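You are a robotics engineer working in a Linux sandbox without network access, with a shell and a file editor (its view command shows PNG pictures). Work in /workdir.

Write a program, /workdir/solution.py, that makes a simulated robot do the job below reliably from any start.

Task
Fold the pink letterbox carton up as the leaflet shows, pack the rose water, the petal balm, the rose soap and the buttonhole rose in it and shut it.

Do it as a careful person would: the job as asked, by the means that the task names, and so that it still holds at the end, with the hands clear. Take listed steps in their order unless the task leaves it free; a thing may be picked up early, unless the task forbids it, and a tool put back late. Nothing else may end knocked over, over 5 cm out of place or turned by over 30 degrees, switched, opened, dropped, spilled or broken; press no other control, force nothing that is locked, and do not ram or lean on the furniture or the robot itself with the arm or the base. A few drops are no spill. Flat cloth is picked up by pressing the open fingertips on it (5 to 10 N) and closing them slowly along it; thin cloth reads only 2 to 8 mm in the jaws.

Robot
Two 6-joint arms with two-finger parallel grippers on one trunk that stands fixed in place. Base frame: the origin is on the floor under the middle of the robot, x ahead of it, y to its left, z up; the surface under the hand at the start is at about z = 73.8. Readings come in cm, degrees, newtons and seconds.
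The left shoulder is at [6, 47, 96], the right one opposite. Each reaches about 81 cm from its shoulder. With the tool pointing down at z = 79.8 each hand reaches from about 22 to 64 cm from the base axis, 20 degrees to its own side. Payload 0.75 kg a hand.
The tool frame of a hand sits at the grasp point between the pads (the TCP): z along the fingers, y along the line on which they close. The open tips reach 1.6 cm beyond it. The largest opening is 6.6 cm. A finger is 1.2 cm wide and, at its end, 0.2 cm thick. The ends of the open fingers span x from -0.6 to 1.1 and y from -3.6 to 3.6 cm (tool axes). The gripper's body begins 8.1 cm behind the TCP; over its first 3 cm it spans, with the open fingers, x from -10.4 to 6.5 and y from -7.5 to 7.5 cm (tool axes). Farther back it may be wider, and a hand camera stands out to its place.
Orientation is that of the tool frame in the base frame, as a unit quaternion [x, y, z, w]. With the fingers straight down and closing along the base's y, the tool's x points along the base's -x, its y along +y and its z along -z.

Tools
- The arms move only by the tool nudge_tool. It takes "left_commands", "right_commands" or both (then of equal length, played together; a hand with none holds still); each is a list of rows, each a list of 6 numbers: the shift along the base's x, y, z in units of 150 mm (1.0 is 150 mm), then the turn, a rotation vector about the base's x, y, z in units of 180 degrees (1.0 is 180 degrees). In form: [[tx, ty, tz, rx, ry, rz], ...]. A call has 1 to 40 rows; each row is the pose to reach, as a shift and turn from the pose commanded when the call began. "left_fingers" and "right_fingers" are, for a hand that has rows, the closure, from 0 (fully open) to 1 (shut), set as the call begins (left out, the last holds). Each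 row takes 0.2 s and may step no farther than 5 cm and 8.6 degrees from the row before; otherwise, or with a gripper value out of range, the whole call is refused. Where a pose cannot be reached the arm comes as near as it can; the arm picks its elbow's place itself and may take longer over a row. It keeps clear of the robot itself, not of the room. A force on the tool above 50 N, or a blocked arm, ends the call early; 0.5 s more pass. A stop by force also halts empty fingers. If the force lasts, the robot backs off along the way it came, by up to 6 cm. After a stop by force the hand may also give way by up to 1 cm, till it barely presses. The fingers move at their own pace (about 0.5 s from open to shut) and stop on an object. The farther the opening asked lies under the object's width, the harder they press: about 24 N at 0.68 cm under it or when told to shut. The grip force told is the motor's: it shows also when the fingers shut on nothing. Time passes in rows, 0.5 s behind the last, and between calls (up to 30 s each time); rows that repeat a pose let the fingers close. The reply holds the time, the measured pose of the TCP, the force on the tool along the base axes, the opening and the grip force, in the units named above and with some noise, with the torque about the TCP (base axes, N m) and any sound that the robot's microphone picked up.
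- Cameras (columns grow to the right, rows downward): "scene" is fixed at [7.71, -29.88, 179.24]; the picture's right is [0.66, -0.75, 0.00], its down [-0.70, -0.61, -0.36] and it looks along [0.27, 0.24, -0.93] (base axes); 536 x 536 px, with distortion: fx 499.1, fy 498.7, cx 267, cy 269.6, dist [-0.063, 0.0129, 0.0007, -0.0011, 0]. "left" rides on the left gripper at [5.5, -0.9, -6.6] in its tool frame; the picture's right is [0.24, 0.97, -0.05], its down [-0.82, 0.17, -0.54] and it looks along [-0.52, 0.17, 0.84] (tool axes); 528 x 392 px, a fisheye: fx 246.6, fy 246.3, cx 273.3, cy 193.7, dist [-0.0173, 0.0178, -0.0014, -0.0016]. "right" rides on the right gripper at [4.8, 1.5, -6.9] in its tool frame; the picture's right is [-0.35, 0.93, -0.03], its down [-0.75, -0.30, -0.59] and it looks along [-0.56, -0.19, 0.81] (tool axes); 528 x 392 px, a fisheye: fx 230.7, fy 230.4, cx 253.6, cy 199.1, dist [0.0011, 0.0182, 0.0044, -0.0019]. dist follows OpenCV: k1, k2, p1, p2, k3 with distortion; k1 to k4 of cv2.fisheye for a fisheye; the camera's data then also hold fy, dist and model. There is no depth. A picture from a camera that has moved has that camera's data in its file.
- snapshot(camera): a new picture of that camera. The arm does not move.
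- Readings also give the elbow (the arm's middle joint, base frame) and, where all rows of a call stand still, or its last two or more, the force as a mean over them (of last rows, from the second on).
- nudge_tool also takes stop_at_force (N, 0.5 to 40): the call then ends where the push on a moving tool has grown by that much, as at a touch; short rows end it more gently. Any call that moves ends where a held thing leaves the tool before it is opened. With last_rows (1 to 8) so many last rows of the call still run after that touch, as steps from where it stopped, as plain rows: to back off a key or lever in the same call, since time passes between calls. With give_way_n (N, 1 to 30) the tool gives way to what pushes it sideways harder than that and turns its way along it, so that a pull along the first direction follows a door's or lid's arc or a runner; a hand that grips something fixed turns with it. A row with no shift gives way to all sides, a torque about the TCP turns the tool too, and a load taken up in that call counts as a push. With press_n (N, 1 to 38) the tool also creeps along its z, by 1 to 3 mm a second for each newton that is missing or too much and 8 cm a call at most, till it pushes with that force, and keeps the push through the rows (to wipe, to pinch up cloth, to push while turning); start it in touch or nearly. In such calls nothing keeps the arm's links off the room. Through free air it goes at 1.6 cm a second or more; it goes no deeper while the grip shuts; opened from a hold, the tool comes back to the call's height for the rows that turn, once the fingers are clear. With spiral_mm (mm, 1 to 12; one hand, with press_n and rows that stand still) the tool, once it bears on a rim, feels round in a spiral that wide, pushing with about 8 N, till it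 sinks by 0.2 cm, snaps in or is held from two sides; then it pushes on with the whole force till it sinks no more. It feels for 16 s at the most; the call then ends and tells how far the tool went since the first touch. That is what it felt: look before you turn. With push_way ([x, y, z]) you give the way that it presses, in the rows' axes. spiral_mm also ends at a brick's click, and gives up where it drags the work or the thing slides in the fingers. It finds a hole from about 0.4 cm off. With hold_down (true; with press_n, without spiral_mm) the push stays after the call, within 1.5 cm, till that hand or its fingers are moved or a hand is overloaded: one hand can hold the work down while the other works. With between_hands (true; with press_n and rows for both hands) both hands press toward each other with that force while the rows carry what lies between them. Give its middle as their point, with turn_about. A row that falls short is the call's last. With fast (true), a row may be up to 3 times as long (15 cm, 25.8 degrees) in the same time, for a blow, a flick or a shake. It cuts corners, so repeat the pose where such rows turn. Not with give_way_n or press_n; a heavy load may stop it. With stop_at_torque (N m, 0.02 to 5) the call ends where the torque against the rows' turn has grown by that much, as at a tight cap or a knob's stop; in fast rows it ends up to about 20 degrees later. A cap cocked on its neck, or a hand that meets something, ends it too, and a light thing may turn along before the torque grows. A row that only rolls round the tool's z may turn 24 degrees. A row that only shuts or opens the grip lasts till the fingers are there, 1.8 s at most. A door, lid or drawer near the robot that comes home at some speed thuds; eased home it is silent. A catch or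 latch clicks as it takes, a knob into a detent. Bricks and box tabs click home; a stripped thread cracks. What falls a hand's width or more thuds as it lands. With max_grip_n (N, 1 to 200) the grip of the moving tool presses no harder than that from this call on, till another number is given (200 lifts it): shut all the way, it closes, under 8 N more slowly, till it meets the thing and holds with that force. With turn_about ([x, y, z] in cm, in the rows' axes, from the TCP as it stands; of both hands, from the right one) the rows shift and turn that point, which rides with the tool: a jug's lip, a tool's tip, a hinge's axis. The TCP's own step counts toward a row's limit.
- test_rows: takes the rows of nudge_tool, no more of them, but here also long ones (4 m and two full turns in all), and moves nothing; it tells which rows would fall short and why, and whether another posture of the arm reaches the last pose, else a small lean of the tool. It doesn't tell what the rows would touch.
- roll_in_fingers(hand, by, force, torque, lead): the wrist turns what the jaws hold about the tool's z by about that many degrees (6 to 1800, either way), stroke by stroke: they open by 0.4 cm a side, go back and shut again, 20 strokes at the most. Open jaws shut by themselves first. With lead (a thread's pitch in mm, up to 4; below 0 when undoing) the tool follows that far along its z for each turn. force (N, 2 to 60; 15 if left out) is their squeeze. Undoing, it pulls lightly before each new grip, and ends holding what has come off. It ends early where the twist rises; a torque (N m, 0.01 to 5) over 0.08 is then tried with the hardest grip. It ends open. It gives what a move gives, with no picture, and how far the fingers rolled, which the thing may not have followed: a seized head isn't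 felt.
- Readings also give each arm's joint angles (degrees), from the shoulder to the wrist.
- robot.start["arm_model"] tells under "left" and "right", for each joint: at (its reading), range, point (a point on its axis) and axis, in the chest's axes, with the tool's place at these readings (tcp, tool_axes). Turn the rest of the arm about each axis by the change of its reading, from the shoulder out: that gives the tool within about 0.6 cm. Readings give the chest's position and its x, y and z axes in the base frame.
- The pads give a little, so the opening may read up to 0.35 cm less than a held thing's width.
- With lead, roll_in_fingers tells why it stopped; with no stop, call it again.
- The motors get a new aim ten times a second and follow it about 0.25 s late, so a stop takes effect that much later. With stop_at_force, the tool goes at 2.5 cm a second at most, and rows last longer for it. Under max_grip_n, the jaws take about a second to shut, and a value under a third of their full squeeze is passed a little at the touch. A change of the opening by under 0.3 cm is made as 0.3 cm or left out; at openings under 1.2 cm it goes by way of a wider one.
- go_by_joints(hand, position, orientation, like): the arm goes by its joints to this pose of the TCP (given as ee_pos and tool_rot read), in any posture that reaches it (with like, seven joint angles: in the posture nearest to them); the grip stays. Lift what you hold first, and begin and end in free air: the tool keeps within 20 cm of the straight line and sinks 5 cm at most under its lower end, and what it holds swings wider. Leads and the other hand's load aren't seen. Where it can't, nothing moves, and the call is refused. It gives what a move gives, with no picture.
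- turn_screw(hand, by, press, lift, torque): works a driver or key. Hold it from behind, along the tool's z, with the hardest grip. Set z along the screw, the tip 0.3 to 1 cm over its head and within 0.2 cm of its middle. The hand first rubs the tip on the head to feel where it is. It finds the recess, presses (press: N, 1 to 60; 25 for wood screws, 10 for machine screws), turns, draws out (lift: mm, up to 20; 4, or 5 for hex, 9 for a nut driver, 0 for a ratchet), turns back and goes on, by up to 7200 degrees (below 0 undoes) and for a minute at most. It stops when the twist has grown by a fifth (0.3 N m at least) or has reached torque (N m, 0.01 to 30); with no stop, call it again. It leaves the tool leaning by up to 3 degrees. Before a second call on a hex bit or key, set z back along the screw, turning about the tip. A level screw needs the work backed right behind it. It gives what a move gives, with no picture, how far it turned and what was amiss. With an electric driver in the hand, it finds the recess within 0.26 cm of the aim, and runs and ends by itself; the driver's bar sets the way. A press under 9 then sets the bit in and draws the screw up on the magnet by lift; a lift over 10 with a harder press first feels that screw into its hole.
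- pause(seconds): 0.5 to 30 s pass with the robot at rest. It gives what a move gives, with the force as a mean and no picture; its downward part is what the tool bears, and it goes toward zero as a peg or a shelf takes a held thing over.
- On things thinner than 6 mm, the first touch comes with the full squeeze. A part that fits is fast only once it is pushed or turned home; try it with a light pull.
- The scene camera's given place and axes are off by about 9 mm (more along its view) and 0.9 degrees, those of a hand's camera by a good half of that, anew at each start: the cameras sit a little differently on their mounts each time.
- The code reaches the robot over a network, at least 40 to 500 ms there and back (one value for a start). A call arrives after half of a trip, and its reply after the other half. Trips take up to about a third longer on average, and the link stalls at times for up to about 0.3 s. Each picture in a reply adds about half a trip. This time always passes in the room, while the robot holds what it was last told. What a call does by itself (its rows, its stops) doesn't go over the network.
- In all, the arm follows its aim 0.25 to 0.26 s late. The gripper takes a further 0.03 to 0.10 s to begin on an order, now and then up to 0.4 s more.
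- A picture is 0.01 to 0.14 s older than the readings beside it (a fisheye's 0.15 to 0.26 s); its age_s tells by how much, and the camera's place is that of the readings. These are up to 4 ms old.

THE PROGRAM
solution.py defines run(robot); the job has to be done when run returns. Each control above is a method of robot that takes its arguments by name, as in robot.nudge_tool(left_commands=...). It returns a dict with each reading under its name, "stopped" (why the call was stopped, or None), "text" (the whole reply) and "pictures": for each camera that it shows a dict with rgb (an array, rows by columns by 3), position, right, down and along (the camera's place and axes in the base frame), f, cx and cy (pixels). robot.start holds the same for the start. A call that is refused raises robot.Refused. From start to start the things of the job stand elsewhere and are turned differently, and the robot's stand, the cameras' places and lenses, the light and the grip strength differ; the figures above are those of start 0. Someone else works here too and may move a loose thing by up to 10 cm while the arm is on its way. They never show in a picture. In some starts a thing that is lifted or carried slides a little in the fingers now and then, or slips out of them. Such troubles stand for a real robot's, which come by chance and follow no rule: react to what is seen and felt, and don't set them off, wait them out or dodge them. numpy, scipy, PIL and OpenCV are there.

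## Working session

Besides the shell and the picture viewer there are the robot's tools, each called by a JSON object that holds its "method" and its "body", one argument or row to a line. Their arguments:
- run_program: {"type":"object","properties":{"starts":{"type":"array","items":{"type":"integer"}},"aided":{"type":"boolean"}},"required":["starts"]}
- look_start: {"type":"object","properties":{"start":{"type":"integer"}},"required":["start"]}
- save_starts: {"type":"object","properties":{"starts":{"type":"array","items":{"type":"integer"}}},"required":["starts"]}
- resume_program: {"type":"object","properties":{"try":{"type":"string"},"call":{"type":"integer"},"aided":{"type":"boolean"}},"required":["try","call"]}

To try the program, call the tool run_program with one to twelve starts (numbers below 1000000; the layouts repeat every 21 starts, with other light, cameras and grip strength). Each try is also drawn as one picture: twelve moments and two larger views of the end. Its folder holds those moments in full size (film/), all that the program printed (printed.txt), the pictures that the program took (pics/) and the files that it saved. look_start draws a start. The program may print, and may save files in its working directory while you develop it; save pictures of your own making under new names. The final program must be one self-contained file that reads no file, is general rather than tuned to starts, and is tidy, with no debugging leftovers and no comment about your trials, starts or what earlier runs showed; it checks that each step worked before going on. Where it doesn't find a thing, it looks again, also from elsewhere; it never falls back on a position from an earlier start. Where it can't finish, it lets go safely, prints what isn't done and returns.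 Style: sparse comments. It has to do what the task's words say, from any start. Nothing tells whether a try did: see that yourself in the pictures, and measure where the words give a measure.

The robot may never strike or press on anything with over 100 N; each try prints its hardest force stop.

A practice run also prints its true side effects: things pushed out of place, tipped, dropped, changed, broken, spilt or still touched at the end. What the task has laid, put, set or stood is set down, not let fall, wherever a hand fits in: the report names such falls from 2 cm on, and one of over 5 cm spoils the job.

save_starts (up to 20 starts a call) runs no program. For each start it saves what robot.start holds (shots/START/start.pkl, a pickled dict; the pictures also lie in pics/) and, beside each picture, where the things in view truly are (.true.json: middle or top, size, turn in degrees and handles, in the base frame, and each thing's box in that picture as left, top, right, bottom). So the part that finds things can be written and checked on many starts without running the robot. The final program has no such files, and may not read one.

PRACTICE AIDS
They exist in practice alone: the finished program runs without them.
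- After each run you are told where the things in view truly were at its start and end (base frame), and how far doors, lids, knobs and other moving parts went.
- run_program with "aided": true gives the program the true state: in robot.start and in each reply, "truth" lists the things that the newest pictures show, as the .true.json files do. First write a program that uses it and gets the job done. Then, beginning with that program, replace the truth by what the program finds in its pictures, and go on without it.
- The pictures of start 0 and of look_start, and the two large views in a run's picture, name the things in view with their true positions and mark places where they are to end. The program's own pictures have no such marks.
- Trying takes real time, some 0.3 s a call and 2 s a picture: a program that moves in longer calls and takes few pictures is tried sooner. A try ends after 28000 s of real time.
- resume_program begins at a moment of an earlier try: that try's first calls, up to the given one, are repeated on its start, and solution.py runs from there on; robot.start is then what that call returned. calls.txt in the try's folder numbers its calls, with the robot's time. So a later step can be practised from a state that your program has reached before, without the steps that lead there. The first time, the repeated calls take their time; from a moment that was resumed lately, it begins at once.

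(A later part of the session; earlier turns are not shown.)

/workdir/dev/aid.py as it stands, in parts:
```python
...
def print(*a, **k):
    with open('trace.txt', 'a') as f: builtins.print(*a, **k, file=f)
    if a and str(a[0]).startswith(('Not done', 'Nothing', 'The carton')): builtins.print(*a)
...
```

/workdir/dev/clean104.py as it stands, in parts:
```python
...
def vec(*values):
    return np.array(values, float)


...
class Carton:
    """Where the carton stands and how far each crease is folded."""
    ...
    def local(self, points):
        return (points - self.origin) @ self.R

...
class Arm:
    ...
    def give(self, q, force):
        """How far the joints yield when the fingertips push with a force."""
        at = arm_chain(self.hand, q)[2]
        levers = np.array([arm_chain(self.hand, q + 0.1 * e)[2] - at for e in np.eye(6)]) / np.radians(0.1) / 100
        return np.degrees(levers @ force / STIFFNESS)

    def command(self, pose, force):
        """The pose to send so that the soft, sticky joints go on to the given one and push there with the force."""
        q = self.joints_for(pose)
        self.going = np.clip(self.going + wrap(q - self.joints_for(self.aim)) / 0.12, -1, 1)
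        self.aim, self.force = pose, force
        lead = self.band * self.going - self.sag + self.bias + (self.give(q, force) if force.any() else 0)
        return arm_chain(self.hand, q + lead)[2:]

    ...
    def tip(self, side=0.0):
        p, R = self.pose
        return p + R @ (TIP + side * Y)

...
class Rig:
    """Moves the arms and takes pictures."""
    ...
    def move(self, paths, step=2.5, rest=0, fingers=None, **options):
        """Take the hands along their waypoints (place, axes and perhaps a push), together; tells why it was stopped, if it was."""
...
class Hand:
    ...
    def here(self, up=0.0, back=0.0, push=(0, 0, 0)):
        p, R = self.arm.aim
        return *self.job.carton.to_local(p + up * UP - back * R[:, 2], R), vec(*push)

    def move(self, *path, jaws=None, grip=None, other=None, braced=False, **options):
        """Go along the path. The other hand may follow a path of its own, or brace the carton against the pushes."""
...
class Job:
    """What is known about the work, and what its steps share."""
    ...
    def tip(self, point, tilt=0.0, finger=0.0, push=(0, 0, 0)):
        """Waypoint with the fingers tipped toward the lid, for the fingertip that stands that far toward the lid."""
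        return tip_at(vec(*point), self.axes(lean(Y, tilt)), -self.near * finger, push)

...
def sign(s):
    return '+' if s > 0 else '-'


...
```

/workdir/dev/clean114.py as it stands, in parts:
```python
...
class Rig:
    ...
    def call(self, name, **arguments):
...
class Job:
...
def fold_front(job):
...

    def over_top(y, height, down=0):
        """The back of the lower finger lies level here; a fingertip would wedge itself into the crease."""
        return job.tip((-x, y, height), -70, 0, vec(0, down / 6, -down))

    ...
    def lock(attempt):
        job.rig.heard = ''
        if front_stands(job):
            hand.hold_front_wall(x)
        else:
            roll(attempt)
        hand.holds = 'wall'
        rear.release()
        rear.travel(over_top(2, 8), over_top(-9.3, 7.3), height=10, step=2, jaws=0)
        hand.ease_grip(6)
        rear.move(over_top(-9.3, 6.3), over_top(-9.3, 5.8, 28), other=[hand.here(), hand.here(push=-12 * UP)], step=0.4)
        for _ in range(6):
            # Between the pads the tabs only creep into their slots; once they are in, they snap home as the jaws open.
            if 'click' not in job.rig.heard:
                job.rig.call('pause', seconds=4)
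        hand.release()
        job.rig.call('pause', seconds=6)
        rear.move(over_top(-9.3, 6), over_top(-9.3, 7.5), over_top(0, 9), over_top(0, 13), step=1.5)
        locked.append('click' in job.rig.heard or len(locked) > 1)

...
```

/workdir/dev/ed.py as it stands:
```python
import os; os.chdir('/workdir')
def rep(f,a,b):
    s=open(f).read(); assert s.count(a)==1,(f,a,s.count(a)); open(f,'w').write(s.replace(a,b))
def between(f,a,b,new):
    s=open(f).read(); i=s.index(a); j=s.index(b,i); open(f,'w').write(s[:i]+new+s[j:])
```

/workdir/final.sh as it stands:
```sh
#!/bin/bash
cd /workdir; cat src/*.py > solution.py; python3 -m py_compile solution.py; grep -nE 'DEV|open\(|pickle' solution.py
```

```bash
cd /workdir && cat src/d_arms.py; cat dev/devtail.py; grep -n "def \|^USE\|^[A-Za-z_.]* =" dev/aid.py; grep -n "def slide" -A48 src/*.py | cut -d- -f3- | head -90
```

```text
# ---------------------------------------------------------------- the arms

STIFFNESS = vec(147, 265, 300, 75, 117, 40)
TIP = vec(0.27, 0, 1.6)


def tip_at(point, R, side=0.0, push=(0, 0, 0)):
    """Waypoint that puts the fingertips' middle, or a point that far to its side, on a point."""
    return point - R @ (TIP + side * Y), R, vec(*push)


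class Arm:
    """One arm: its calibration and the state of the friction compensation. Poses are true poses of the TCP."""

    def __init__(self, hand, reply):
        self.hand = hand
        self.offsets, self.shift, self.mount = np.zeros(6), np.zeros(3), np.zeros(6)
        self.band = vec(0.16, 1.25, 0.45, 0.15, 0.25, 0.35)
        self.sag = vec(0, 1.45, 0.4, 0, 0, 0)
        self.force, self.grips = np.zeros(3), False
        self.going, self.bias = np.zeros(6), np.zeros(6)
        self.read(reply)
        self.sent = (self.raw[0], DOWN if np.linalg.norm(turn_of(self.raw[1] @ DOWN.T)) < 5 else self.raw[1])
        self.aim = self.pose

    def read(self, reply):
        self.raw = vec(*reply[self.hand + '_ee_pos']), Rotation.from_quat(reply[self.hand + '_tool_rot']).as_matrix()
        self.q = joints(self.hand, *self.raw)
        self.opening, self.squeeze = reply[self.hand + '_opening'], reply[self.hand + '_finger_force']
        self.load = reply[self.hand + '_ft_force'][2]

    def halt(self, sent=None):
        """Take note that a move has ended early; after a stop the robot commands what keeps the arm in its place."""
        self.sent = sent or arm_chain(self.hand, self.q - self.sag)[2:]
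        self.aim, self.force, self.bias, self.going = self.pose, np.zeros(3), np.zeros(6), np.zeros(6)

    @property
    def pose(self):
        _, _, p, R = arm_chain(self.hand, self.q + self.offsets)
        return p + self.shift, R

    @property
    def lag(self):
        return self.pose[0] - self.aim[0]

    def joints_for(self, pose):
        return joints(self.hand, pose[0] - self.shift, pose[1]) - self.offsets

    def give(self, q, force):
        """How far the joints yield when the fingertips push with a force."""
        at = arm_chain(self.hand, q)[2]
        levers = np.array([arm_chain(self.hand, q + 0.1 * e)[2] - at for e in np.eye(6)]) / np.radians(0.1) / 100
        return np.degrees(levers @ force / STIFFNESS)

    def command(self, pose, force):
        """The pose to send so that the soft, sticky joints go on to the given one and push there with the force."""
        q = self.joints_for(pose)
        self.going = np.clip(self.going + wrap(q - self.joints_for(self.aim)) / 0.12, -1, 1)
        self.aim, self.force = pose, force
        lead = self.band * self.going - self.sag + self.bias + (self.give(q, force) if force.any() else 0)
        return arm_chain(self.hand, q + lead)[2:]

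    def route(self, goal, height):
        """Poses that rise to a height, cross over while the wrist turns within its range, wait for the arm and come down on the goal."""
        self.bias = np.zeros(6)
        ends = [(np.r_[p[:2], max(p[2], height)], R) for p, R in (self.aim, goal[:2])]
        a, b = (self.joints_for(pose) for pose in ends)
        poses = ends[:1]
        for t in np.linspace(0, 1, 2 + int(abs(b - a).max() / 24))[1:-1]:
            p, q = ends[0][0] + (ends[1][0] - ends[0][0]) * t, a + (b - a) * t
            for _ in range(4):
                R = arm_chain(self.hand, q + self.offsets)[3]
                q[:3] = (q[:3] + self.joints_for((p, R))[:3]) / 2
            poses.append((p, R))
        return poses + 3 * ends[1:] + [goal]

    def tip(self, side=0.0):
        p, R = self.pose
        return p + R @ (TIP + side * Y)

    def true_view(self, view):
        """The hand camera's picture with its calibrated place."""
        (p0, R0), (p, R) = self.raw, self.pose
        return view.moved(p + R @ self.mount[:3] - p0, turn_of(R @ turn(self.mount[3:]) @ R0.T), p0)


class Rig:
    """Moves the arms and takes pictures."""

    def __init__(self, robot):
        self.robot = robot
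        self.arms = {hand: Arm(hand, robot.start) for hand in HANDS}
        self.scene, self.heard = None, ''

    def call(self, name, **arguments):
        try:
            reply = getattr(self.robot, name)(**arguments)
        except self.robot.Refused as why:
            raise Missed(f'{name} was refused: {why}') from why
        self.heard += str(reply.get('heard', ''))
        if 'left_ee_pos' in reply:
            for arm in self.arms.values():
                arm.read(reply)
        return reply

    def go(self, hand, pose):
        """Go by the joints, which also makes the commanded pose known again; tells whether the robot would."""
        arm = self.arms[hand]
        q = arm.joints_for(pose)
        p, R = arm_chain(hand, q)[2:]
        posture = np.insert(q * [-SIDE[hand], 1, 1, -SIDE[hand], 1, -SIDE[hand]], 2, 0)
        try:
            reply = self.call('go_by_joints', hand=hand, position=p.tolist(), orientation=Rotation.from_matrix(R).as_quat().tolist(),
                              like=posture.tolist())
        except Missed:
            return False
        arm.halt()
        if not reply['stopped']:
            arm.sent, arm.aim = (p, R), pose
        return not reply['stopped']

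    def picture(self, camera):
        return View(self.call('snapshot', camera=camera)['pictures'][camera])

    def view(self, camera):
        """A new picture, with the camera in its calibrated place."""
        view = self.picture(camera)
        if camera in HANDS:
            return self.arms[camera].true_view(view)
        view.p, view.R = self.scene.p, self.scene.R
        return view

    def move(self, paths, step=2.5, rest=0, fingers=None, **options):
        """Take the hands along their waypoints (place, axes and perhaps a push), together; tells why it was stopped, if it was."""
        paths = {hand: path if isinstance(path, list) else [path] for hand, path in paths.items()}
        wanted = {hand: [] for hand in paths}
        for k in range(max(map(len, paths.values())) + rest):
            legs = {hand: ((*self.arms[hand].aim, self.arms[hand].force), (*path[min(k, len(path) - 1)], np.zeros(3)))
                    for hand, path in paths.items()}
            n = max(1, *(int(np.ceil(max(np.linalg.norm(b[0] - a[0]) / step, np.linalg.norm(turn_of(b[1] @ a[1].T)) / 6,
                                         np.linalg.norm(b[2] - a[2]) / 7))) for a, b in legs.values()))
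            for hand, (a, b) in legs.items():
                wanted[hand] += [self.arms[hand].command(between(a, b, t), a[2] + (b[2] - a[2]) * t) for t in np.arange(1, n + 1) / n]
        for hand, closure in (fingers or {}).items():
            options[hand + '_fingers'], self.arms[hand].grips = float(closure), False
        return self.send(wanted, **options)

    def send(self, wanted, **options):
        rows = {hand: [self.arms[hand].sent] for hand in wanted}
        for poses in zip(*wanted.values()):
            legs = {hand: (rows[hand][-1], within_reach(hand, pose)) for hand, pose in zip(wanted, poses)}
            n = max(1, *(int(np.ceil(max(np.linalg.norm(b[0] - a[0]) / 4.8, np.linalg.norm(turn_of(b[1] @ a[1].T)) / 8.2)))
                         for a, b in legs.values()))
            for hand, (a, b) in legs.items():
                rows[hand] += [between(a, b, (i + 1) / n) for i in range(n)]
        done, total = 0, len(rows[hand]) - 1
        while done < total:
            n = min(40, total - done)
            while any(np.linalg.norm(turn_of(R @ r[done][1].T)) > 100 for r in rows.values() for _, R in r[done:done + n + 1]):
                n -= 1
            for hand, r in rows.items():
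                p0, R0 = r[done]
                options[hand + '_commands'] = [np.r_[(p - p0) / 15, turn_of(R @ R0.T) / 180].tolist() for p, R in r[done + 1:done + n + 1]]
            reply = self.call('nudge_tool', **options)
            for hand, r in rows.items():
                self.arms[hand].sent = r[done + n]
            lost = re.search(r'row (\d+) \((\w+) hand\): the held thing left', reply['stopped'] or '')
            if lost and not self.arms[lost[2]].grips:
                return self.resume({hand: r[done + min(int(lost[1]), n):] for hand, r in rows.items()}, **options)
            if reply['stopped']:
                for arm in self.arms.values():
                    arm.halt()
                return reply['stopped']
            short = re.search(r'\(row (\d+): (.*?); short by ([\d.]+) cm', ' '.join(str(v) for k, v in reply.items() if 'out of reach' in k))
            if short:
                for hand, r in rows.items():
                    a, b = r[done + int(short[1]) - 1], r[done + int(short[1])]
                    missing = float(short[3]) * any(k.startswith(hand + ' hand out') for k in reply)
                    self.arms[hand].halt(between(b, a, min(1, missing / (np.linalg.norm(b[0] - a[0]) + 1e-6))))
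                return short[2]
            done += n
        return None

    def resume(self, rest, **options):
        """Go on after a stop that came only because card sprang away from between the jaws."""
        wanted = {hand: rest.get(hand, [arm.sent] * max(map(len, rest.values()))) for hand, arm in self.arms.items()}
        for arm in self.arms.values():
            arm.sent = arm_chain(arm.hand, arm.q - arm.sag)[2:]
        return self.send(wanted, **options)

    def settle(self, *hands, within=0.2, tries=3, most=3.0):
        """Correct the commands until the hands stand where they were aimed; tells whether they do."""
        for attempt in range(tries + 1):
            off = [self.arms[h] for h in hands if np.linalg.norm(self.arms[h].lag) > within]
            if not off or attempt == tries:
                return not off
            for arm in off:
                error = wrap(arm.joints_for((arm.aim[0], arm.pose[1]) if attempt else arm.aim) - arm.q)
                arm.going = np.where(abs(error) > 0.1, np.sign(error), arm.going)
                arm.bias = np.clip(arm.bias + 0.9 * error, -most, most)
            self.move({arm.hand: arm.aim for arm in off})


def within_reach(hand, pose, reach=REACH):
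    p, R = pose
    wrist = p - 19.97 * R[:, 2] - shoulder(hand)
    return p - wrist * max(0.0, 1 - reach / np.linalg.norm(wrist)), R


import pickle, os, time, glob
np.set_printoptions(precision=2, suppress=True, linewidth=170)
DEV = {'n': 0, 'T': {}}
_call = Rig.call
def _note(r):
    for t in r.get('truth', []) or []:
        DEV['T'][t['name'].replace('pink letterbox carton', '').strip() or 'carton'] = dict(t, n=DEV['n'])
def _devcall(self, name, **kw):
    r = _call(self, name, **kw)
    DEV['n'] += 1; _note(r)
    if 'left_ee_pos' in r: DEV['last'] = {k: v for k, v in r.items() if k not in ('truth', 'pictures')}
    if 'left_ee_pos' in r: pickle.dump((DEV['n'], name, DEV['last'], {h: (a.sent, a.aim, a.pose) for h, a in self.arms.items()}, {k: v for k, v in DEV['T'].items() if v['n'] == DEV['n']}), open('log.pkl', 'ab'))
    extra = {k: r[k] for k in r if not k.endswith(('ee_pos','tool_rot','ft_force','moment','opening','finger_force','joint angles','elbow',"tool's z of",'chest position','chest axes')) and 'mean' not in k and k not in ('stopped', 'text', 'time_s', 'truth', 'pictures', 'taken', 'stops so far')}
    extra.update({k: r[k] for k in r if 'short' in k})
    if extra: print('  !!', DEV['n'], str(extra)[:150])
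    if r['stopped'] and 'limit' in r['stopped'] and not DEV.get('lenient'): print('STOP', tr()); raise SystemExit
    return r
Rig.call = _devcall
TN = {'front wall': 'front', 'wall top': 'top', 'inner wall': 'inner', 'back wall': 'back', 'lid': 'lid', 'lid flap': 'flap'}
for _w, _s in (('right', '+'), ('left', '-')):
    TN.update({_w + ' side': 'side' + _s, _w + ' front ear': 'front ear' + _s, _w + ' back ear': 'back ear' + _s, _w + ' lid wing': 'wing' + _s})
def true_angles():
    T = DEV['T']; ang = {TN[k]: t['now'] for k, t in T.items() if k in TN}
    n = max(t['n'] for k, t in T.items() if k in TN); fresh = {TN[k]: t for k, t in T.items() if k in TN and t['n'] == n}
    if not ('back' in fresh and 'lid' in fresh):
        ct = T['carton']; c = Carton(vec(*ct['centre']) - HALF * UP, ct['yaw'])
        pts = [(y, c.local(vec(*fresh[k]['pivot']))[1:]) for k, y in (('lid', 0), ('flap', 15.25), ('wing+', 7.6), ('wing-', 7.6)) if k in fresh]
        def miss(x):
            r = [(x[i] - ang[k]) * (1 if k in fresh else 0.004) for i, k in enumerate(('back', 'lid'))]
            for y, p in pts: r += [8.15 + 5.3 * cos(x[0]) + y * cos(x.sum()) - p[0], HALF + 5.3 * sin(x[0]) + y * sin(x.sum()) - p[1]]
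            return r
        ang['back'], ang['lid'] = least_squares(miss, [ang['back'], ang['lid'] + 5]).x
        T['back wall']['now'], T['lid']['now'] = ang['back'], ang['lid']
    return ang
def tr(*names):
    T = DEV['T']
    if 'carton' not in T: return ''
    true_angles(); c = T['carton']; old = DEV.setdefault('shown', {}); out = []
    for k, t in sorted(T.items()):
        if k in TN and (abs(t['now'] - old.get(k, 0)) > 1.5 or TN[k] in names or names == ('all',)):
            old[k] = t['now']; out.append(f"{TN[k].replace('front ear', 'fe').replace('back ear', 'be')}={t['now']:.0f}")
    return f"[{DEV['n']}] c{c['centre'][0]},{c['centre'][1]} y{c['yaw']:.0f} " + (f"tilt{c['tilt']} " if c['tilt'] else '') + ' '.join(out)
def checkpoint(name, *state):
    rig = state[0]; robot, rig.robot = rig.robot, None
    def pack(o):
        if isinstance(o, dict): return {k: pack(v) for k, v in o.items()}
        if isinstance(o, (list, tuple)): return type(o)(pack(v) for v in o)
        if type(o).__name__ in globals() and hasattr(o, '__dict__'): return {'__cls': type(o).__name__, **pack(o.__dict__)}
        return o
    pickle.dump(pack((DEV, state)), open(f'ck_{name}.pkl', 'wb')); rig.robot = robot
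    DEV.pop('cal', None)
    print('CHECKPOINT', name, 'call', DEV['n'])
def unpack(o):
    if isinstance(o, dict):
        d = {k: unpack(v) for k, v in o.items() if k != '__cls'}
        if '__cls' not in o: return d
        c = globals()[o['__cls']]; x = c.__new__(c); x.__dict__.update(d); return x
    if isinstance(o, (list, tuple)): return type(o)(unpack(v) for v in o)
    return o
def restore(robot, run, name):
    d, state = unpack(pickle.load(open(glob.glob(f'/workdir/runs/{run:03d}_*/ck_{name}.pkl')[0], 'rb')))
    DEV.update(d); state[0].robot = robot
    for a in state[0].arms.values(): a.__dict__.setdefault('sag', vec(0, 1.45, 0.4, 0, 0, 0))
    if robot is not None: DEV.pop('cal', None); _note(robot.start)
    return state
def st(rig, c, h, *names):
    a = rig.arms[h]
    print(f"{h[0]} tip{c.local(a.tip()).round(1)} e{((a.pose[0] - a.aim[0]) @ c.R).round(1)} F{(vec(*DEV['last'][h + '_ft_force']) @ c.R).round(0)} o{a.opening}", tr(*names))
def true_carton(c0=None):
    """Truth, moved into the calibrated frame."""
    T = DEV['T']; t = T['carton']
    def pose():
        yaw = t['yaw']; ang = true_angles(); m = Carton((*t['centre'][:2], 0), yaw, ang)
        A, B = [m.origin[:2]], [t['centre'][:2]]
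        piv = {'front': (0, -8.15), 'back': (0, 8.15), 'side+': (10.15, 0), 'side-': (-10.15, 0), 'lid': (0, 13.45), 'flap': (0, 28.7), 'top': (0, -13.5), 'inner': (0, -14.2)}
        for k, v in T.items():
            if TN.get(k) in piv and v['n'] == t['n'] and (TN[k] in ('front', 'back', 'side+', 'side-') or abs(v['pivot'][2] - t['centre'][2]) < 0.5):
                A.append(m.on(TN[k], *piv[TN[k]])[:2]); B.append(v['pivot'][:2])
        A, B = np.array(A), np.array(B); a, b = A - A.mean(0), B - B.mean(0)
        d = np.clip(np.degrees((a[:, 0] * b[:, 1] - a[:, 1] * b[:, 0]).sum() / ((a * a).sum() + 30)), -.5, .5)
        return np.r_[B.mean(0) + rot(UP, d)[:2, :2] @ a[0], 0], yaw + d
    o, yaw = pose()
    if 'ref' not in DEV: DEV['ref'] = (c0.origin - o, wrap(c0.yaw - yaw))
    return Carton(o + DEV['ref'][0], yaw + DEV['ref'][1], true_angles())
_send = Rig.send
def _devsend(self, wanted, **kw):
    for h, poses in wanted.items():
        q = np.array([joints(h, *p) for p in poses]); far = max(stretch(h, *p) for p in poses)
        jump = abs(np.diff(q, axis=0)).max() if len(q) > 1 else 0
        if far > 59.4 or q[:, 4].min() < 12 or q[:, 4].max() > 124 or abs(q[:, 5]).max() > 172 or jump > 40 or q[:, 1].max() > 69.5:
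            print(f'  LIMIT {DEV["n"] + 1} {h} reach {far:.1f} lo {q.min(0).round()} hi {q.max(0).round()}')
    why = _send(self, wanted, **kw)
    if why: print('  WHY', DEV['n'], why[:110])
    if why and 'left the' not in why and not DEV.get('lenient'): raise SystemExit
    return why
Rig.send = _devsend
class Dummy:
    """Stands in for the robot in dry runs."""
    start = {}; Refused = KeyError
    def __getattr__(self, name):
        return lambda **kw: {'stopped': None}
_picture = Rig.picture
Rig.picture = lambda self, camera: self.scene if isinstance(self.robot, Dummy) else _picture(self, camera)
3:def print(*a, **k):
6:def _packview(v): return dict(v.__dict__, rgb=v.rgb.astype(np.uint8))
7:def _cs(c): return (c.origin, c.yaw, c.angles)
8:def _fresh(): return [TN[k] for k, t in DEV['T'].items() if k in TN and t['n'] > DEV['n'] - 3]
9:def _keep(kind, views, **kw):
11:DEV_JOB = [None]
12:def true_gift(name, table):
16:def _aided(): return 'carton' in DEV['T']
17:_look = Job.look
18:def _devlook(self, *outcomes, moved=2):
28:Job.look = _devlook
29:_find_gifts = find_gifts
30:def find_gifts(views, table, *a, **k):
45:_init = Job.__init__
46:def _devinit(self, *a):
51:Job.__init__ = _devinit
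52:def save_state(name):
57:def load_state(robot, run, call):
65:def _devinsist(self, what, *a, **k):
67:def _devuntil(self, what, *a, **k):
70:full_run = run
71:def resume(robot):
79:def skip(job, *whats):
src/j_pack.py:255:def slide(job, stage):
    """Make room for the carton at its place and bring it there; where the fingertips slip on its face, they push its edges."""
    place, gaps = work_place(job, stage)[0], []

    def stroke(_):
        gaps.append(job.carton.apart(place, (-6, 27)))
        if stage:
            draw_tray(job, place)
        else:
            push_blank(job, place, inside, by_edges=len(gaps) % 4 and any(after > 0.6 * before for before, after in zip(gaps, gaps[1:])))

    def there():
        return (abs(job.carton.origin - place.origin)[:2] < [0.8, 1.5]).all() and abs(wrap(job.carton.yaw - place.yaw)) < 2.5

    make_room(job, stage)
    inside = margin(job)
    if not there():
        job.insist('slide the carton into reach', stroke, there, tries=20, moved=12)


def pack(job):
    def slot(layout, name):
        return job.carton.at(*layout[name][:2], 0.45), job.carton.yaw + layout[name][2]

    def lies_in(name):
        if name not in job.gifts:
            return name in job.packed
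        middle = job.gifts[name][0]
        return (abs(job.carton.local(middle)[:2]) < [9.5, 7.5]).all() if name in job.packed else np.linalg.norm(middle - slot(layout, name)[0]) < 1.5

    def unpacked():
        job.look_around()
        return [name for name in GIFTS if not lies_in(name)]

    def put_in(name):
        job.packed.discard(name)
        if name not in job.gifts:
            if name == BALM and name in job.taken:
                lay_flat(job)
            raise Missed(f'the {name} is not to be seen lying flat')
        if plan_grip(job, name, slot(layout, name))[0] > EASY:
            fetch(job, name)
        carry(job, name, slot(layout, name), 10)
        job.packed.add(name)

    job.look_around()
    layout = min(arrangements(), key=lambda layout: sum(min(2 * EASY, plan_grip(job, name, slot(layout, name))[0]) for name in job.gifts))
    job.until('pack', unpacked, put_in)
```

```bash
cd /workdir && grep -n -B3 -A5 pause runs/104_start2117/calls.txt | cut -c1-60 | tail -16; grep -n "def lock" -A22 dev/clean104.py | tail -12; cat > dev/rock.py <<'P'

np.set_printoptions(precision=2, suppress=True)
def run(robot):
    rig = Rig(robot)
    def truth():
        T = {t['name'][22:]: t for t in robot.snapshot(camera='scene').get('truth', [])}
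        return T
    T = truth()
    c = Carton(vec(*T['']['centre']), T['']['yaw'])
    job = Job(rig, c)
    rear, a = job.rear, job.rear.arm
    a.going = np.sign(a.give(a.q, c.R @ vec(0, 28 / 6, -28)))
    a.sent = a.command(a.pose, c.R @ vec(0, 28 / 6, -28))
    def tell(what):
        r = robot.pause(seconds=0.5)
        T = {t['name'][22:]: t for t in robot.snapshot(camera=job.fore.name).get('truth', [])}
        print(what, 'tip', c.local(a.tip()), 'F', vec(*r[rear.name + '_ft_force']) @ c.R, rig.heard, [T[k]['now'] for k in ('front wall', 'wall top', 'inner wall') if k in T], T.get('', {}).get('centre'), T.get('', {}).get('yaw'))
    tell('start')
    for push in PUSHES:
        rear.move(rear.here(push=push), rest=2)
        tell(push)
P
cat src/*.py dev/rock.py > solution.py; echo "PUSHES=[(0,10,-28),(0,15,-28),(0,20,-28),(0,15,-18),(0,10,-10),(0,0,-28)]" >> solution.py
```

```text
370-370 752.6 s nudge_tool
371-371 755.5 s nudge_tool
372-372 758.3 s nudge_tool
373:373 762.9 s pause
374-374 764.2 s nudge_tool
375-375 766.5 s nudge_tool
376-376 770.3 s nudge_tool
377-377 770.5 s snapshot
378-378 770.7 s snapshot
1375-        for _ in range(6):
1376-            # Between the pads the tabs only creep into their slots; once they are in, they snap home as the jaws open.
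1377-            if 'click' not in job.rig.heard:
1378-                job.rig.call('pause', seconds=4)
1379-        hand.release()
1380-        rear.move(over_top(-9.3, 6), over_top(-9.3, 7.5), over_top(0, 9), over_top(0, 13), step=1.5)
1381-        locked.append('click' in job.rig.heard or len(locked) > 1)
1382-
1383-    job.insist('lift the front wall', start, lambda: job.angle('front') > 22, {'front': 38, 'top': 18, 'inner': 14})
1384-    job.insist('lock the front wall', lock, lambda: front_stands(job) and any(locked[-1:]), FRONT_SHUT, FRONT_SPRUNG)
1385-    job.carton = job.carton.folded({name + s: 90 for name in ('side', 'front ear') for s in '+-'})
1386-
```

{"method": "resume_program", "body": {
  "try": "114_start8409",
  "call": 243,
  "aided": true
}}

```text
start 8409: the program ran to its end; ended at 536 s after 21 calls; force stops 0; side effects: giftbox roll is still touched; picture: runs/117_start8409/film.png
truly, at the start (base frame, cm): pink letterbox carton middle [42.8, -3.1, 74.4], turned 163.0 degrees; rose water middle [53.7, 34.4, 75.5], turned -56.0 degrees; pink letterbox carton inside top [42.7, -3.2, 74.5], turned 163.0 degrees; petal balm middle [45.5, -41.1, 75.3], turned 11.0 degrees; rose soap middle [30.5, 31.4, 75.3], turned 170.0 degrees; buttonhole rose middle [58.3, -35.6, 77.0], turned -98.0 degrees; pink letterbox carton right front ear middle [33.6, 10.9, 74.4], turned to -0.0 degrees (shut 90.0, open 0.0); pink letterbox carton right side middle [30.5, 0.6, 74.4], turned to 0.0 degrees (shut 90.0, open 0.0); pink letterbox carton front wall middle [45.9, 7.3, 74.4], turned to -0.0 degrees (shut 90.0, open 0.0); pink letterbox carton wall top middle [46.8, 10.2, 74.4], turned to -0.0 degrees (shut 90.0, open 0.0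); pink letterbox carton right lid wing middle [25.4, -20.2, 74.4], turned to 0.0 degrees (shut 90.0, open 0.0); pink letterbox carton inner wall middle [47.6, 13.0, 74.4], turned to -0.0 degrees (shut 90.0, open 0.0); pink letterbox carton right back ear middle [27.4, -9.7, 74.4], turned to 0.0 degrees (shut 90.0, open 0.0); pink letterbox carton lid middle [36.7, -23.3, 74.4], turned to 0.0 degrees (shut 90.0, open 0.0); pink letterbox carton back wall middle [39.7, -13.4, 74.4], turned to -0.0 degrees (shut 90.0, open 0.0); pink letterbox carton lid flap middle [33.9, -32.7, 74.4], turned to 0.0 degrees (shut 90.0, open 0.0)
truly, at the end (base frame, cm): pink letterbox carton middle [43.4, 5.8, 74.4], turned 178.0 degrees; rose water middle [53.7, 34.4, 75.5], turned -56.0 degrees; pink letterbox carton inside top [43.4, 5.7, 74.5], turned 178.0 degrees; petal balm middle [45.5, -41.1, 75.3], turned 11.0 degrees; rose soap middle [30.5, 31.4, 75.3], turned 170.0 degrees; buttonhole rose middle [58.3, -35.6, 77.0], turned -98.0 degrees; pink letterbox carton right front ear middle [36.5, 14.0, 77.0], turned to 89.6 degrees (shut 90.0, open 0.0); pink letterbox carton wall top middle [43.8, 13.6, 79.7], turned to 81.7 degrees (shut 90.0, open 0.0); pink letterbox carton inner wall middle [43.7, 13.3, 77.1], turned to 97.5 degrees (shut 90.0, open 0.0); pink letterbox carton front wall middle [43.8, 14.0, 77.0], turned to 89.8 degrees (shut 90.0, open 0.0); pink letterbox carton right side middle [33.3, 6.2, 77.0], turned to 89.5 degrees (shut 90.0, open 0.0); pink letterbox carton left side middle [53.6, 5.4, 77.0], turned to 88.8 degrees (shut 90.0, open 0.0); pink letterbox carton right back ear middle [31.0, -3.7, 77.0], turned to -40.4 degrees (shut 90.0, open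 0.0); pink letterbox carton left back ear middle [54.9, -4.9, 77.0], turned to -34.9 degrees (shut 90.0, open 0.0); pink letterbox carton back wall middle [43.0, -5.0, 74.4], turned to -0.1 degrees (shut 90.0, open 0.0); leaflet middle [78.2, 9.5, 87.5], turned -83.0 degrees
truly, parts that move: pink letterbox carton right front ear turns from 90 (shut) to 0 (open) degrees: -0 at the start, -0 to 89.6 on the way, 89.6 at the end; pink letterbox carton right side turns from 90 (shut) to 0 (open) degrees: 0 at the start, 0 to 89.5 on the way, 89.5 at the end; pink letterbox carton front wall turns from 90 (shut) to 0 (open) degrees: -0 at the start, -0 to 89.8 on the way, 89.8 at the end; pink letterbox carton wall top turns from 90 (shut) to 0 (open) degrees: -0 at the start, -0 to 81.7 on the way, 81.7 at the end; pink letterbox carton right lid wing turns from 90 (shut) to 0 (open) degrees: 0 at the start, 0 to 0 on the way, 0 at the end; pink letterbox carton inner wall turns from 90 (shut) to 0 (open) degrees: -0 at the start, -0 to 98.3 on the way, 97.5 at the end; pink letterbox carton right back ear turns from 90 (shut) to 0 (open) degrees: 0 at the start, -40.4 to 0 on the way, -40.4 at the end; pink letterbox carton lid turns from 90 (shut) to 0 (open) degrees: 0 at the start, 0 to 0.1 on the way, 0.1 at the end
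start tip [ -7.04 -27.04  -4.77] F [ 2.29  1.43 -3.2 ]  [89.7, 80.9, 98.3] [78.2, 9.5, 87.5] -83.0
(0, 10, -28) tip [ -7.37 -26.37  -4.43] F [ 8.07  7.47 -2.4 ]  [89.7, 81.0, 98.1] [78.2, 9.5, 87.5] -83.0
(0, 15, -28) tip [ -7.98 -25.53  -4.23] F [-0.47 -0.55 -3.3 ]  [89.7, 81.2, 98.0] [78.2, 9.5, 87.5] -83.0
(0, 20, -28) tip [ -8.46 -24.76  -4.03] F [ 2.21  4.06 -2.5 ]  [89.7, 81.3, 97.9] [78.2, 9.5, 87.5] -83.0
(0, 15, -18) tip [ -7.87 -24.79  -3.02] F [-1.47 -1.33 -4.8 ]  [89.7, 81.4, 97.8] [78.2, 9.5, 87.5] -83.0
(0, 10, -10) tip [ -7.06 -25.15  -2.03] F [ 2.39  3.03 -3.8 ]  [89.8, 81.5, 97.6] [78.2, 9.5, 87.5] -83.0
(0, 0, -28) tip [ -6.51 -27.41  -3.4 ] F [7.97 9.1  0.9 ]  [89.8, 81.7, 97.5] [78.2, 9.5, 87.5] -83.0
```

```bash
cd /workdir && cp dev/clean114.py solution.py
```

```text
(no output)
```

```bash
cd /workdir && sed -i "s/t\['name'\]\[22:\]/t['name'].replace('pink letterbox carton','').strip()/g" dev/rock.py; cat src/*.py dev/rock.py > solution.py; echo "PUSHES=[(0,10,-28),(0,15,-28),(0,20,-28),(0,15,-18),(0,10,-10),(0,0,-28)]" >> solution.py
```

```text
(no output)
```

{"method": "resume_program", "body": {
  "try": "114_start8409",
  "call": 243,
  "aided": true
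}}

```text
start 8409: the program ran to its end; ended at 536 s after 21 calls; force stops 0; side effects: giftbox roll is still touched; picture: runs/118_start8409/film.png
truly, at the start (base frame, cm): pink letterbox carton middle [42.8, -3.1, 74.4], turned 163.0 degrees; rose water middle [53.7, 34.4, 75.5], turned -56.0 degrees; pink letterbox carton inside top [42.7, -3.2, 74.5], turned 163.0 degrees; petal balm middle [45.5, -41.1, 75.3], turned 11.0 degrees; rose soap middle [30.5, 31.4, 75.3], turned 170.0 degrees; buttonhole rose middle [58.3, -35.6, 77.0], turned -98.0 degrees; pink letterbox carton right front ear middle [33.6, 10.9, 74.4], turned to -0.0 degrees (shut 90.0, open 0.0); pink letterbox carton right side middle [30.5, 0.6, 74.4], turned to 0.0 degrees (shut 90.0, open 0.0); pink letterbox carton front wall middle [45.9, 7.3, 74.4], turned to -0.0 degrees (shut 90.0, open 0.0); pink letterbox carton wall top middle [46.8, 10.2, 74.4], turned to -0.0 degrees (shut 90.0, open 0.0); pink letterbox carton right lid wing middle [25.4, -20.2, 74.4], turned to 0.0 degrees (shut 90.0, open 0.0); pink letterbox carton inner wall middle [47.6, 13.0, 74.4], turned to -0.0 degrees (shut 90.0, open 0.0); pink letterbox carton right back ear middle [27.4, -9.7, 74.4], turned to 0.0 degrees (shut 90.0, open 0.0); pink letterbox carton lid middle [36.7, -23.3, 74.4], turned to 0.0 degrees (shut 90.0, open 0.0); pink letterbox carton back wall middle [39.7, -13.4, 74.4], turned to -0.0 degrees (shut 90.0, open 0.0); pink letterbox carton lid flap middle [33.9, -32.7, 74.4], turned to 0.0 degrees (shut 90.0, open 0.0)
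truly, at the end (base frame, cm): pink letterbox carton middle [43.5, 5.9, 74.4], turned 178.0 degrees; rose water middle [53.7, 34.4, 75.5], turned -56.0 degrees; pink letterbox carton inside top [43.5, 5.7, 74.5], turned 178.0 degrees; petal balm middle [45.5, -41.1, 75.3], turned 11.0 degrees; rose soap middle [30.5, 31.4, 75.3], turned 170.0 degrees; buttonhole rose middle [58.3, -35.6, 77.0], turned -98.0 degrees; pink letterbox carton wall top middle [43.8, 13.7, 79.6], turned to 93.5 degrees (shut 90.0, open 0.0); pink letterbox carton inner wall middle [43.8, 13.4, 77.0], turned to 87.0 degrees (shut 90.0, open 0.0); pink letterbox carton front wall middle [43.8, 14.0, 77.0], turned to 89.5 degrees (shut 90.0, open 0.0); pink letterbox carton right side middle [33.3, 6.3, 77.0], turned to 89.6 degrees (shut 90.0, open 0.0); pink letterbox carton left side middle [53.6, 5.4, 77.0], turned to 89.6 degrees (shut 90.0, open 0.0); pink letterbox carton right back ear middle [31.0, -3.7, 77.0], turned to -40.4 degrees (shut 90.0, open 0.0); pink letterbox carton left back ear middle [54.9, -4.9, 77.0], turned to -34.9 degrees (shut 90.0, open 0.0); pink letterbox carton back wall middle [43.0, -5.0, 74.4], turned to -0.3 degrees (shut 90.0, open 0.0); leaflet middle [78.2, 9.5, 87.5], turned -83.0 degrees; pink letterbox carton lid middle [42.6, -15.3, 74.4], turned to 0.0 degrees (shut 90.0, open 0.0)
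truly, parts that move: pink letterbox carton right front ear turns from 90 (shut) to 0 (open) degrees: -0 at the start, -0 to 90 on the way, 89.6 at the end; pink letterbox carton right side turns from 90 (shut) to 0 (open) degrees: 0 at the start, 0 to 89.6 on the way, 89.6 at the end; pink letterbox carton front wall turns from 90 (shut) to 0 (open) degrees: -0 at the start, -0 to 90.5 on the way, 89.5 at the end; pink letterbox carton wall top turns from 90 (shut) to 0 (open) degrees: -0 at the start, -0 to 93.5 on the way, 93.5 at the end; pink letterbox carton right lid wing turns from 90 (shut) to 0 (open) degrees: 0 at the start, 0 to 0 on the way, 0 at the end; pink letterbox carton inner wall turns from 90 (shut) to 0 (open) degrees: -0 at the start, -0 to 98.3 on the way, 87 at the end; pink letterbox carton right back ear turns from 90 (shut) to 0 (open) degrees: 0 at the start, -40.4 to 0 on the way, -40.4 at the end; pink letterbox carton lid turns from 90 (shut) to 0 (open) degrees: 0 at the start, 0 to 0 on the way, 0 at the end
start tip [ 7.8  -9.35  5.52] F [ 2.43  2.19 28.2 ]  [89.7, 80.9, 98.3] [43.4, 5.8, 74.4] 178.0
(0, 10, -28) tip [ 7.8  -9.34  5.5 ] F [ 5.78  0.6  28.7 ]  [89.7, 84.4, 96.0] [43.4, 5.8, 74.4] 178.0
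(0, 15, -28) tip [ 7.78 -9.29  5.37] F [ 6.18 -2.29 30.1 ]  [90.2, 90.9, 89.5] [43.4, 5.8, 74.4] 178.0
(0, 20, -28) tip [ 7.77 -9.26  5.33] F [ 5.16 -4.52 31.1 ]  [90.4, 92.8, 87.5] [43.4, 5.8, 74.4] 178.0
(0, 15, -18) tip [ 7.74 -9.24  5.34] F [ 6.72  2.34 26.3 ]  [90.5, 92.9, 87.3] [43.5, 5.8, 74.4] 178.0
(0, 10, -10) tip [ 7.71 -9.38  5.41] F [ 7.42  8.26 18.1 ]  [89.5, 92.9, 87.3] [43.5, 5.8, 74.4] 178.0
(0, 0, -28) tip [ 7.71 -9.41  5.41] F [ 4.68  9.27 29.5 ]  [89.5, 93.5, 87.0] [43.5, 5.9, 74.4] 178.0
```

```bash
cd /workdir && cp dev/clean114.py solution.py
```

```text
(no output)
```

```bash
cd /workdir && python3 - <<'P'
import sys; sys.path.insert(0,'dev')
from ed import *
f='src/i_fold.py'
rep(f,"def over_top(y, height, down=0):","def over_top(y, height, down=0, inward=0):")
rep(f,"-70, 0, vec(0, down / 6, -down))","-70, 0, vec(0, down / 6 + inward, -down))")
rep(f,"""            # Between the pads the tabs only creep into their slots; once they are in, they snap home as the jaws open.
""","""            # Between the pads the tabs only creep into their slots; they go home once the wall is let go and drawn inward.
""")
rep(f,"""        job.rig.call('pause', seconds=6)
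        rear.move(over_top(-9.3, 6), over_top(-9.3, 7.5), over_top(0, 9), over_top(0, 13), step=1.5)
""","""        rear.move(over_top(-9.3, 5.8, 28, 13), rest=25)
        rear.move(over_top(-9.3, 5.8, 28), over_top(-9.3, 6), over_top(-9.3, 7.5), over_top(0, 9), over_top(0, 13), step=1.5)
""")
P
./final.sh; diff dev/clean114.py solution.py; cp solution.py dev/clean119.py
```

```text
1359c1359
<     def over_top(y, height, down=0):
---
>     def over_top(y, height, down=0, inward=0):
1361c1361
<         return job.tip((-x, y, height), -70, 0, vec(0, down / 6, -down))
---
>         return job.tip((-x, y, height), -70, 0, vec(0, down / 6 + inward, -down))
1409c1409
<             # Between the pads the tabs only creep into their slots; once they are in, they snap home as the jaws open.
---
>             # Between the pads the tabs only creep into their slots; they go home once the wall is let go and drawn inward.
1413,1414c1413,1414
<         job.rig.call('pause', seconds=6)
<         rear.move(over_top(-9.3, 6), over_top(-9.3, 7.5), over_top(0, 9), over_top(0, 13), step=1.5)
---
>         rear.move(over_top(-9.3, 5.8, 28, 13), rest=25)
>         rear.move(over_top(-9.3, 5.8, 28), over_top(-9.3, 6), over_top(-9.3, 7.5), over_top(0, 9), over_top(0, 13), step=1.5)
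```

{"method": "run_program", "body": {
  "starts": [8409,2117,10500,10501,10503,10507,10511,10513,10515,10516,10519,10520]
}}

```text
start 8409: the program ran to its end; ended at 1037 s after 442 calls; force stops 0; side effects: none; picture: runs/119_start8409/film.png
truly, at the start (base frame, cm): pink letterbox carton middle [42.8, -3.1, 74.4], turned 163.0 degrees; rose water middle [53.7, 34.4, 75.5], turned -56.0 degrees; pink letterbox carton inside top [42.7, -3.2, 74.5], turned 163.0 degrees; petal balm middle [45.5, -41.1, 75.3], turned 11.0 degrees; rose soap middle [30.5, 31.4, 75.3], turned 170.0 degrees; buttonhole rose middle [58.3, -35.6, 77.0], turned -98.0 degrees; pink letterbox carton right front ear middle [33.6, 10.9, 74.4], turned to -0.0 degrees (shut 90.0, open 0.0); pink letterbox carton right side middle [30.5, 0.6, 74.4], turned to 0.0 degrees (shut 90.0, open 0.0); pink letterbox carton front wall middle [45.9, 7.3, 74.4], turned to -0.0 degrees (shut 90.0, open 0.0); pink letterbox carton wall top middle [46.8, 10.2, 74.4], turned to -0.0 degrees (shut 90.0, open 0.0); pink letterbox carton right lid wing middle [25.4, -20.2, 74.4], turned to 0.0 degrees (shut 90.0, open 0.0); pink letterbox carton inner wall middle [47.6, 13.0, 74.4], turned to -0.0 degrees (shut 90.0, open 0.0); pink letterbox carton right back ear middle [27.4, -9.7, 74.4], turned to 0.0 degrees (shut 90.0, open 0.0); pink letterbox carton lid middle [36.7, -23.3, 74.4], turned to 0.0 degrees (shut 90.0, open 0.0); pink letterbox carton back wall middle [39.7, -13.4, 74.4], turned to -0.0 degrees (shut 90.0, open 0.0); pink letterbox carton lid flap middle [33.9, -32.7, 74.4], turned to 0.0 degrees (shut 90.0, open 0.0)
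truly, at the end (base frame, cm): pink letterbox carton middle [42.9, 0.1, 74.4], turned 172.0 degrees; pink letterbox carton wall top middle [43.9, 7.9, 79.7], turned to 85.3 degrees (shut 90.0, open 0.0); pink letterbox carton front wall middle [44.0, 8.2, 77.0], turned to 89.5 degrees (shut 90.0, open 0.0); pink letterbox carton inner wall middle [43.9, 7.5, 77.1], turned to 93.9 degrees (shut 90.0, open 0.0); pink letterbox carton lid flap middle [43.8, 7.0, 76.9], turned to 86.0 degrees (shut 90.0, open 0.0); pink letterbox carton lid middle [42.8, -0.6, 79.4], turned to 93.9 degrees (shut 90.0, open 0.0); pink letterbox carton back wall middle [41.8, -8.1, 77.0], turned to 88.1 degrees (shut 90.0, open 0.0); pink letterbox carton right lid wing middle [33.3, 0.9, 77.3], turned to 93.5 degrees (shut 90.0, open 0.0); pink letterbox carton right side middle [32.8, 1.4, 77.0], turned to 89.6 degrees (shut 90.0, open 0.0); pink letterbox carton left side middle [53.0, -1.3, 77.0], turned to 89.6 degrees (shut 90.0, open 0.0); leaflet middle [78.2, 9.5, 87.5], turned -83.0 degrees
truly, parts that move: pink letterbox carton right front ear turns from 90 (shut) to 0 (open) degrees: -0 at the start, -68 to 149.4 on the way, 89.6 at the end; pink letterbox carton right side turns from 90 (shut) to 0 (open) degrees: 0 at the start, 0 to 159.6 on the way, 89.6 at the end; pink letterbox carton front wall turns from 90 (shut) to 0 (open) degrees: -0 at the start, -0 to 90.7 on the way, 89.5 at the end; pink letterbox carton wall top turns from 90 (shut) to 0 (open) degrees: -0 at the start, -0 to 89.9 on the way, 85.3 at the end; pink letterbox carton right lid wing turns from 90 (shut) to 0 (open) degrees: 0 at the start, -0.4 to 164.3 on the way, 93.5 at the end; pink letterbox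 carton inner wall turns from 90 (shut) to 0 (open) degrees: -0 at the start, -0 to 125.2 on the way, 93.9 at the end; pink letterbox carton right back ear turns from 90 (shut) to 0 (open) degrees: 0 at the start, -74.1 to 160.2 on the way, 91.9 at the end; pink letterbox carton lid turns from 90 (shut) to 0 (open) degrees: 0 at the start, -0.2 to 93.9 on the way, 93.9 at the end
The carton is folded, packed and shut.

start 2117: the program ran to its end; ended at 1216 s after 564 calls; force stops 0; side effects: none; picture: runs/119_start2117/film.png
truly, at the start (base frame, cm): pink letterbox carton middle [41.4, -0.9, 75.0], turned 161.0 degrees; rose water middle [65.5, 27.5, 76.1], turned -113.0 degrees; pink letterbox carton inside top [41.3, -1.0, 75.2], turned 161.0 degrees; petal balm middle [44.8, 22.6, 76.1], turned -112.0 degrees; rose soap middle [29.9, -48.7, 76.0], turned -95.0 degrees; buttonhole rose middle [54.7, -30.8, 77.7], turned -64.0 degrees; pink letterbox carton right front ear middle [32.7, 13.4, 75.0], turned to -0.0 degrees (shut 90.0, open 0.0); pink letterbox carton right side middle [29.2, 3.2, 75.0], turned to 0.0 degrees (shut 90.0, open 0.0); pink letterbox carton back wall middle [37.9, -11.1, 75.0], turned to -0.0 degrees (shut 90.0, open 0.0); pink letterbox carton front wall middle [44.9, 9.4, 75.0], turned to -0.0 degrees (shut 90.0, open 0.0); pink letterbox carton lid middle [34.6, -20.9, 75.0], turned to 0.0 degrees (shut 90.0, open 0.0); pink letterbox carton wall top middle [45.8, 12.2, 75.0], turned to -0.0 degrees (shut 90.0, open 0.0); pink letterbox carton right back ear middle [25.8, -7.0, 75.0], turned to 0.0 degrees (shut 90.0, open 0.0); pink letterbox carton right lid wing middle [23.4, -17.5, 75.0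], turned to 0.0 degrees (shut 90.0, open 0.0); pink letterbox carton inner wall middle [46.7, 15.0, 75.0], turned to -0.0 degrees (shut 90.0, open 0.0); pink letterbox carton lid flap middle [31.5, -30.2, 75.0], turned to 0.0 degrees (shut 90.0, open 0.0)
truly, at the end (base frame, cm): pink letterbox carton wall top middle [43.4, 7.0, 80.3], turned to 90.9 degrees (shut 90.0, open 0.0); pink letterbox carton front wall middle [43.5, 7.3, 77.7], turned to 89.5 degrees (shut 90.0, open 0.0); pink letterbox carton inner wall middle [43.4, 6.6, 77.7], turned to 88.3 degrees (shut 90.0, open 0.0); pink letterbox carton lid flap middle [43.3, 6.2, 77.7], turned to 87.7 degrees (shut 90.0, open 0.0); pink letterbox carton back wall middle [41.0, -8.9, 77.7], turned to 89.2 degrees (shut 90.0, open 0.0); pink letterbox carton lid middle [42.1, -1.3, 80.1], turned to 92.3 degrees (shut 90.0, open 0.0); pink letterbox carton right lid wing middle [32.8, 0.4, 78.1], turned to 95.3 degrees (shut 90.0, open 0.0); pink letterbox carton left side middle [52.3, -2.3, 77.7], turned to 89.6 degrees (shut 90.0, open 0.0); pink letterbox carton right side middle [32.2, 0.8, 77.7], turned to 89.4 degrees (shut 90.0, open 0.0); leaflet middle [76.9, -3.6, 88.1], turned -87.0 degrees
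truly, parts that move: pink letterbox carton right front ear turns from 90 (shut) to 0 (open) degrees: -0 at the start, -68.4 to 147.9 on the way, 89.6 at the end; pink letterbox carton right side turns from 90 (shut) to 0 (open) degrees: 0 at the start, 0 to 159.5 on the way, 89.4 at the end; pink letterbox carton back wall turns from 90 (shut) to 0 (open) degrees: -0 at the start, -1.1 to 90.5 on the way, 89.2 at the end; pink letterbox carton front wall turns from 90 (shut) to 0 (open) degrees: -0 at the start, -0 to 90.5 on the way, 89.5 at the end; pink letterbox carton lid turns from 90 (shut) to 0 (open) degrees: 0 at the start, -0.1 to 92.3 on the way, 92.3 at the end; pink letterbox carton wall top turns from 90 (shut) to 0 (open) degrees: -0 at the start, -0.1 to 93.8 on the way, 90.9 at the end; pink letterbox carton right back ear turns from 90 (shut) to 0 (open) degrees: 0 at the start, -73.7 to 150.9 on the way, 89.6 at the end; pink letterbox carton right lid wing turns from 90 (shut) to 0 (open) degrees: 0 at the start, 0 to 165.9 on the way, 95.3 at the end
The carton is folded, packed and shut.

start 10500: the program ran to its end; ended at 1245 s after 508 calls; force stops 0; side effects: none; picture: runs/119_start10500/film.png
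truly, at the start (base frame, cm): pink letterbox carton middle [32.7, -0.8, 73.9], turned 143.0 degrees; rose water middle [26.4, -57.4, 75.0], turned -42.0 degrees; pink letterbox carton inside top [32.6, -0.9, 74.1], turned 143.0 degrees; petal balm middle [57.7, 19.9, 75.0], turned 92.0 degrees; rose soap middle [45.4, 25.6, 74.9], turned -136.0 degrees; buttonhole rose middle [46.5, -42.0, 76.5], turned -131.0 degrees; pink letterbox carton front wall middle [39.2, 7.9, 73.9], turned to -0.0 degrees (shut 90.0, open 0.0); pink letterbox carton wall top middle [41.0, 10.3, 73.9], turned to -0.0 degrees (shut 90.0, open 0.0); pink letterbox carton inner wall middle [42.7, 12.6, 73.9], turned to -0.0 degrees (shut 90.0, open 0.0); pink letterbox carton right front ear middle [28.9, 15.5, 73.9], turned to -0.0 degrees (shut 90.0, open 0.0); pink letterbox carton right side middle [22.4, 6.9, 73.9], turned to 0.0 degrees (shut 90.0, open 0.0); pink letterbox carton left front ear middle [49.4, 0.1, 73.9], turned to -0.0 degrees (shut 90.0, open 0.0); pink letterbox carton left side middle [43.0, -8.5, 73.9], turned to 0.0 degrees (shut 90.0, open 0.0); pink letterbox carton left back ear middle [36.5, -17.1, 73.9], turned to 0.0 degrees (shut 90.0, open 0.0); pink letterbox carton back wall middle [26.2, -9.5, 73.9], turned to -0.0 degrees (shut 90.0, open 0.0); pink letterbox carton left lid wing middle [29.3, -25.0, 73.9], turned to 0.0 degrees (shut 90.0, open 0.0)
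truly, at the end (base frame, cm): pink letterbox carton wall top middle [43.3, 7.2, 79.2], turned to 91.6 degrees (shut 90.0, open 0.0); pink letterbox carton front wall middle [43.4, 7.6, 76.6], turned to 89.5 degrees (shut 90.0, open 0.0); pink letterbox carton lid flap middle [43.2, 6.5, 76.9], turned to 87.8 degrees (shut 90.0, open 0.0); pink letterbox carton inner wall middle [43.2, 6.9, 76.6], turned to 87.6 degrees (shut 90.0, open 0.0); pink letterbox carton back wall middle [40.5, -8.6, 76.6], turned to 88.5 degrees (shut 90.0, open 0.0); pink letterbox carton lid middle [41.9, -1.1, 79.2], turned to 92.1 degrees (shut 90.0, open 0.0); pink letterbox carton right lid wing middle [32.5, 0.8, 77.1], turned to 94.7 degrees (shut 90.0, open 0.0); pink letterbox carton left side middle [52.0, -2.2, 76.6], turned to 89.8 degrees (shut 90.0, open 0.0); pink letterbox carton right side middle [31.9, 1.3, 76.6], turned to 89.6 degrees (shut 90.0, open 0.0); leaflet middle [72.0, -22.0, 87.1], turned -100.0 degrees
truly, parts that move: pink letterbox carton front wall turns from 90 (shut) to 0 (open) degrees: -0 at the start, -0 to 90.5 on the way, 89.5 at the end; pink letterbox carton wall top turns from 90 (shut) to 0 (open) degrees: -0 at the start, -0 to 97.9 on the way, 91.6 at the end; pink letterbox carton inner wall turns from 90 (shut) to 0 (open) degrees: -0 at the start, -0 to 105.8 on the way, 87.6 at the end; pink letterbox carton right front ear turns from 90 (shut) to 0 (open) degrees: -0 at the start, -67.1 to 147.6 on the way, 89.6 at the end; pink letterbox carton right side turns from 90 (shut) to 0 (open) degrees: 0 at the start, 0 to 159.6 on the way, 89.6 at the end; pink letterbox carton left front ear turns from 90 (shut) to 0 (open) degrees: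 -0 at the start, -60.3 to 150 on the way, 89.6 at the end; pink letterbox carton left side turns from 90 (shut) to 0 (open) degrees: 0 at the start, 0 to 157.5 on the way, 89.8 at the end; pink letterbox carton left back ear turns from 90 (shut) to 0 (open) degrees: 0 at the start, -67.2 to 172 on the way, 98.3 at the end
The carton is folded, packed and shut.

start 10501: the program ran to its end; ended at 1195 s after 503 calls; force stops 0; side effects: none; picture: runs/119_start10501/film.png
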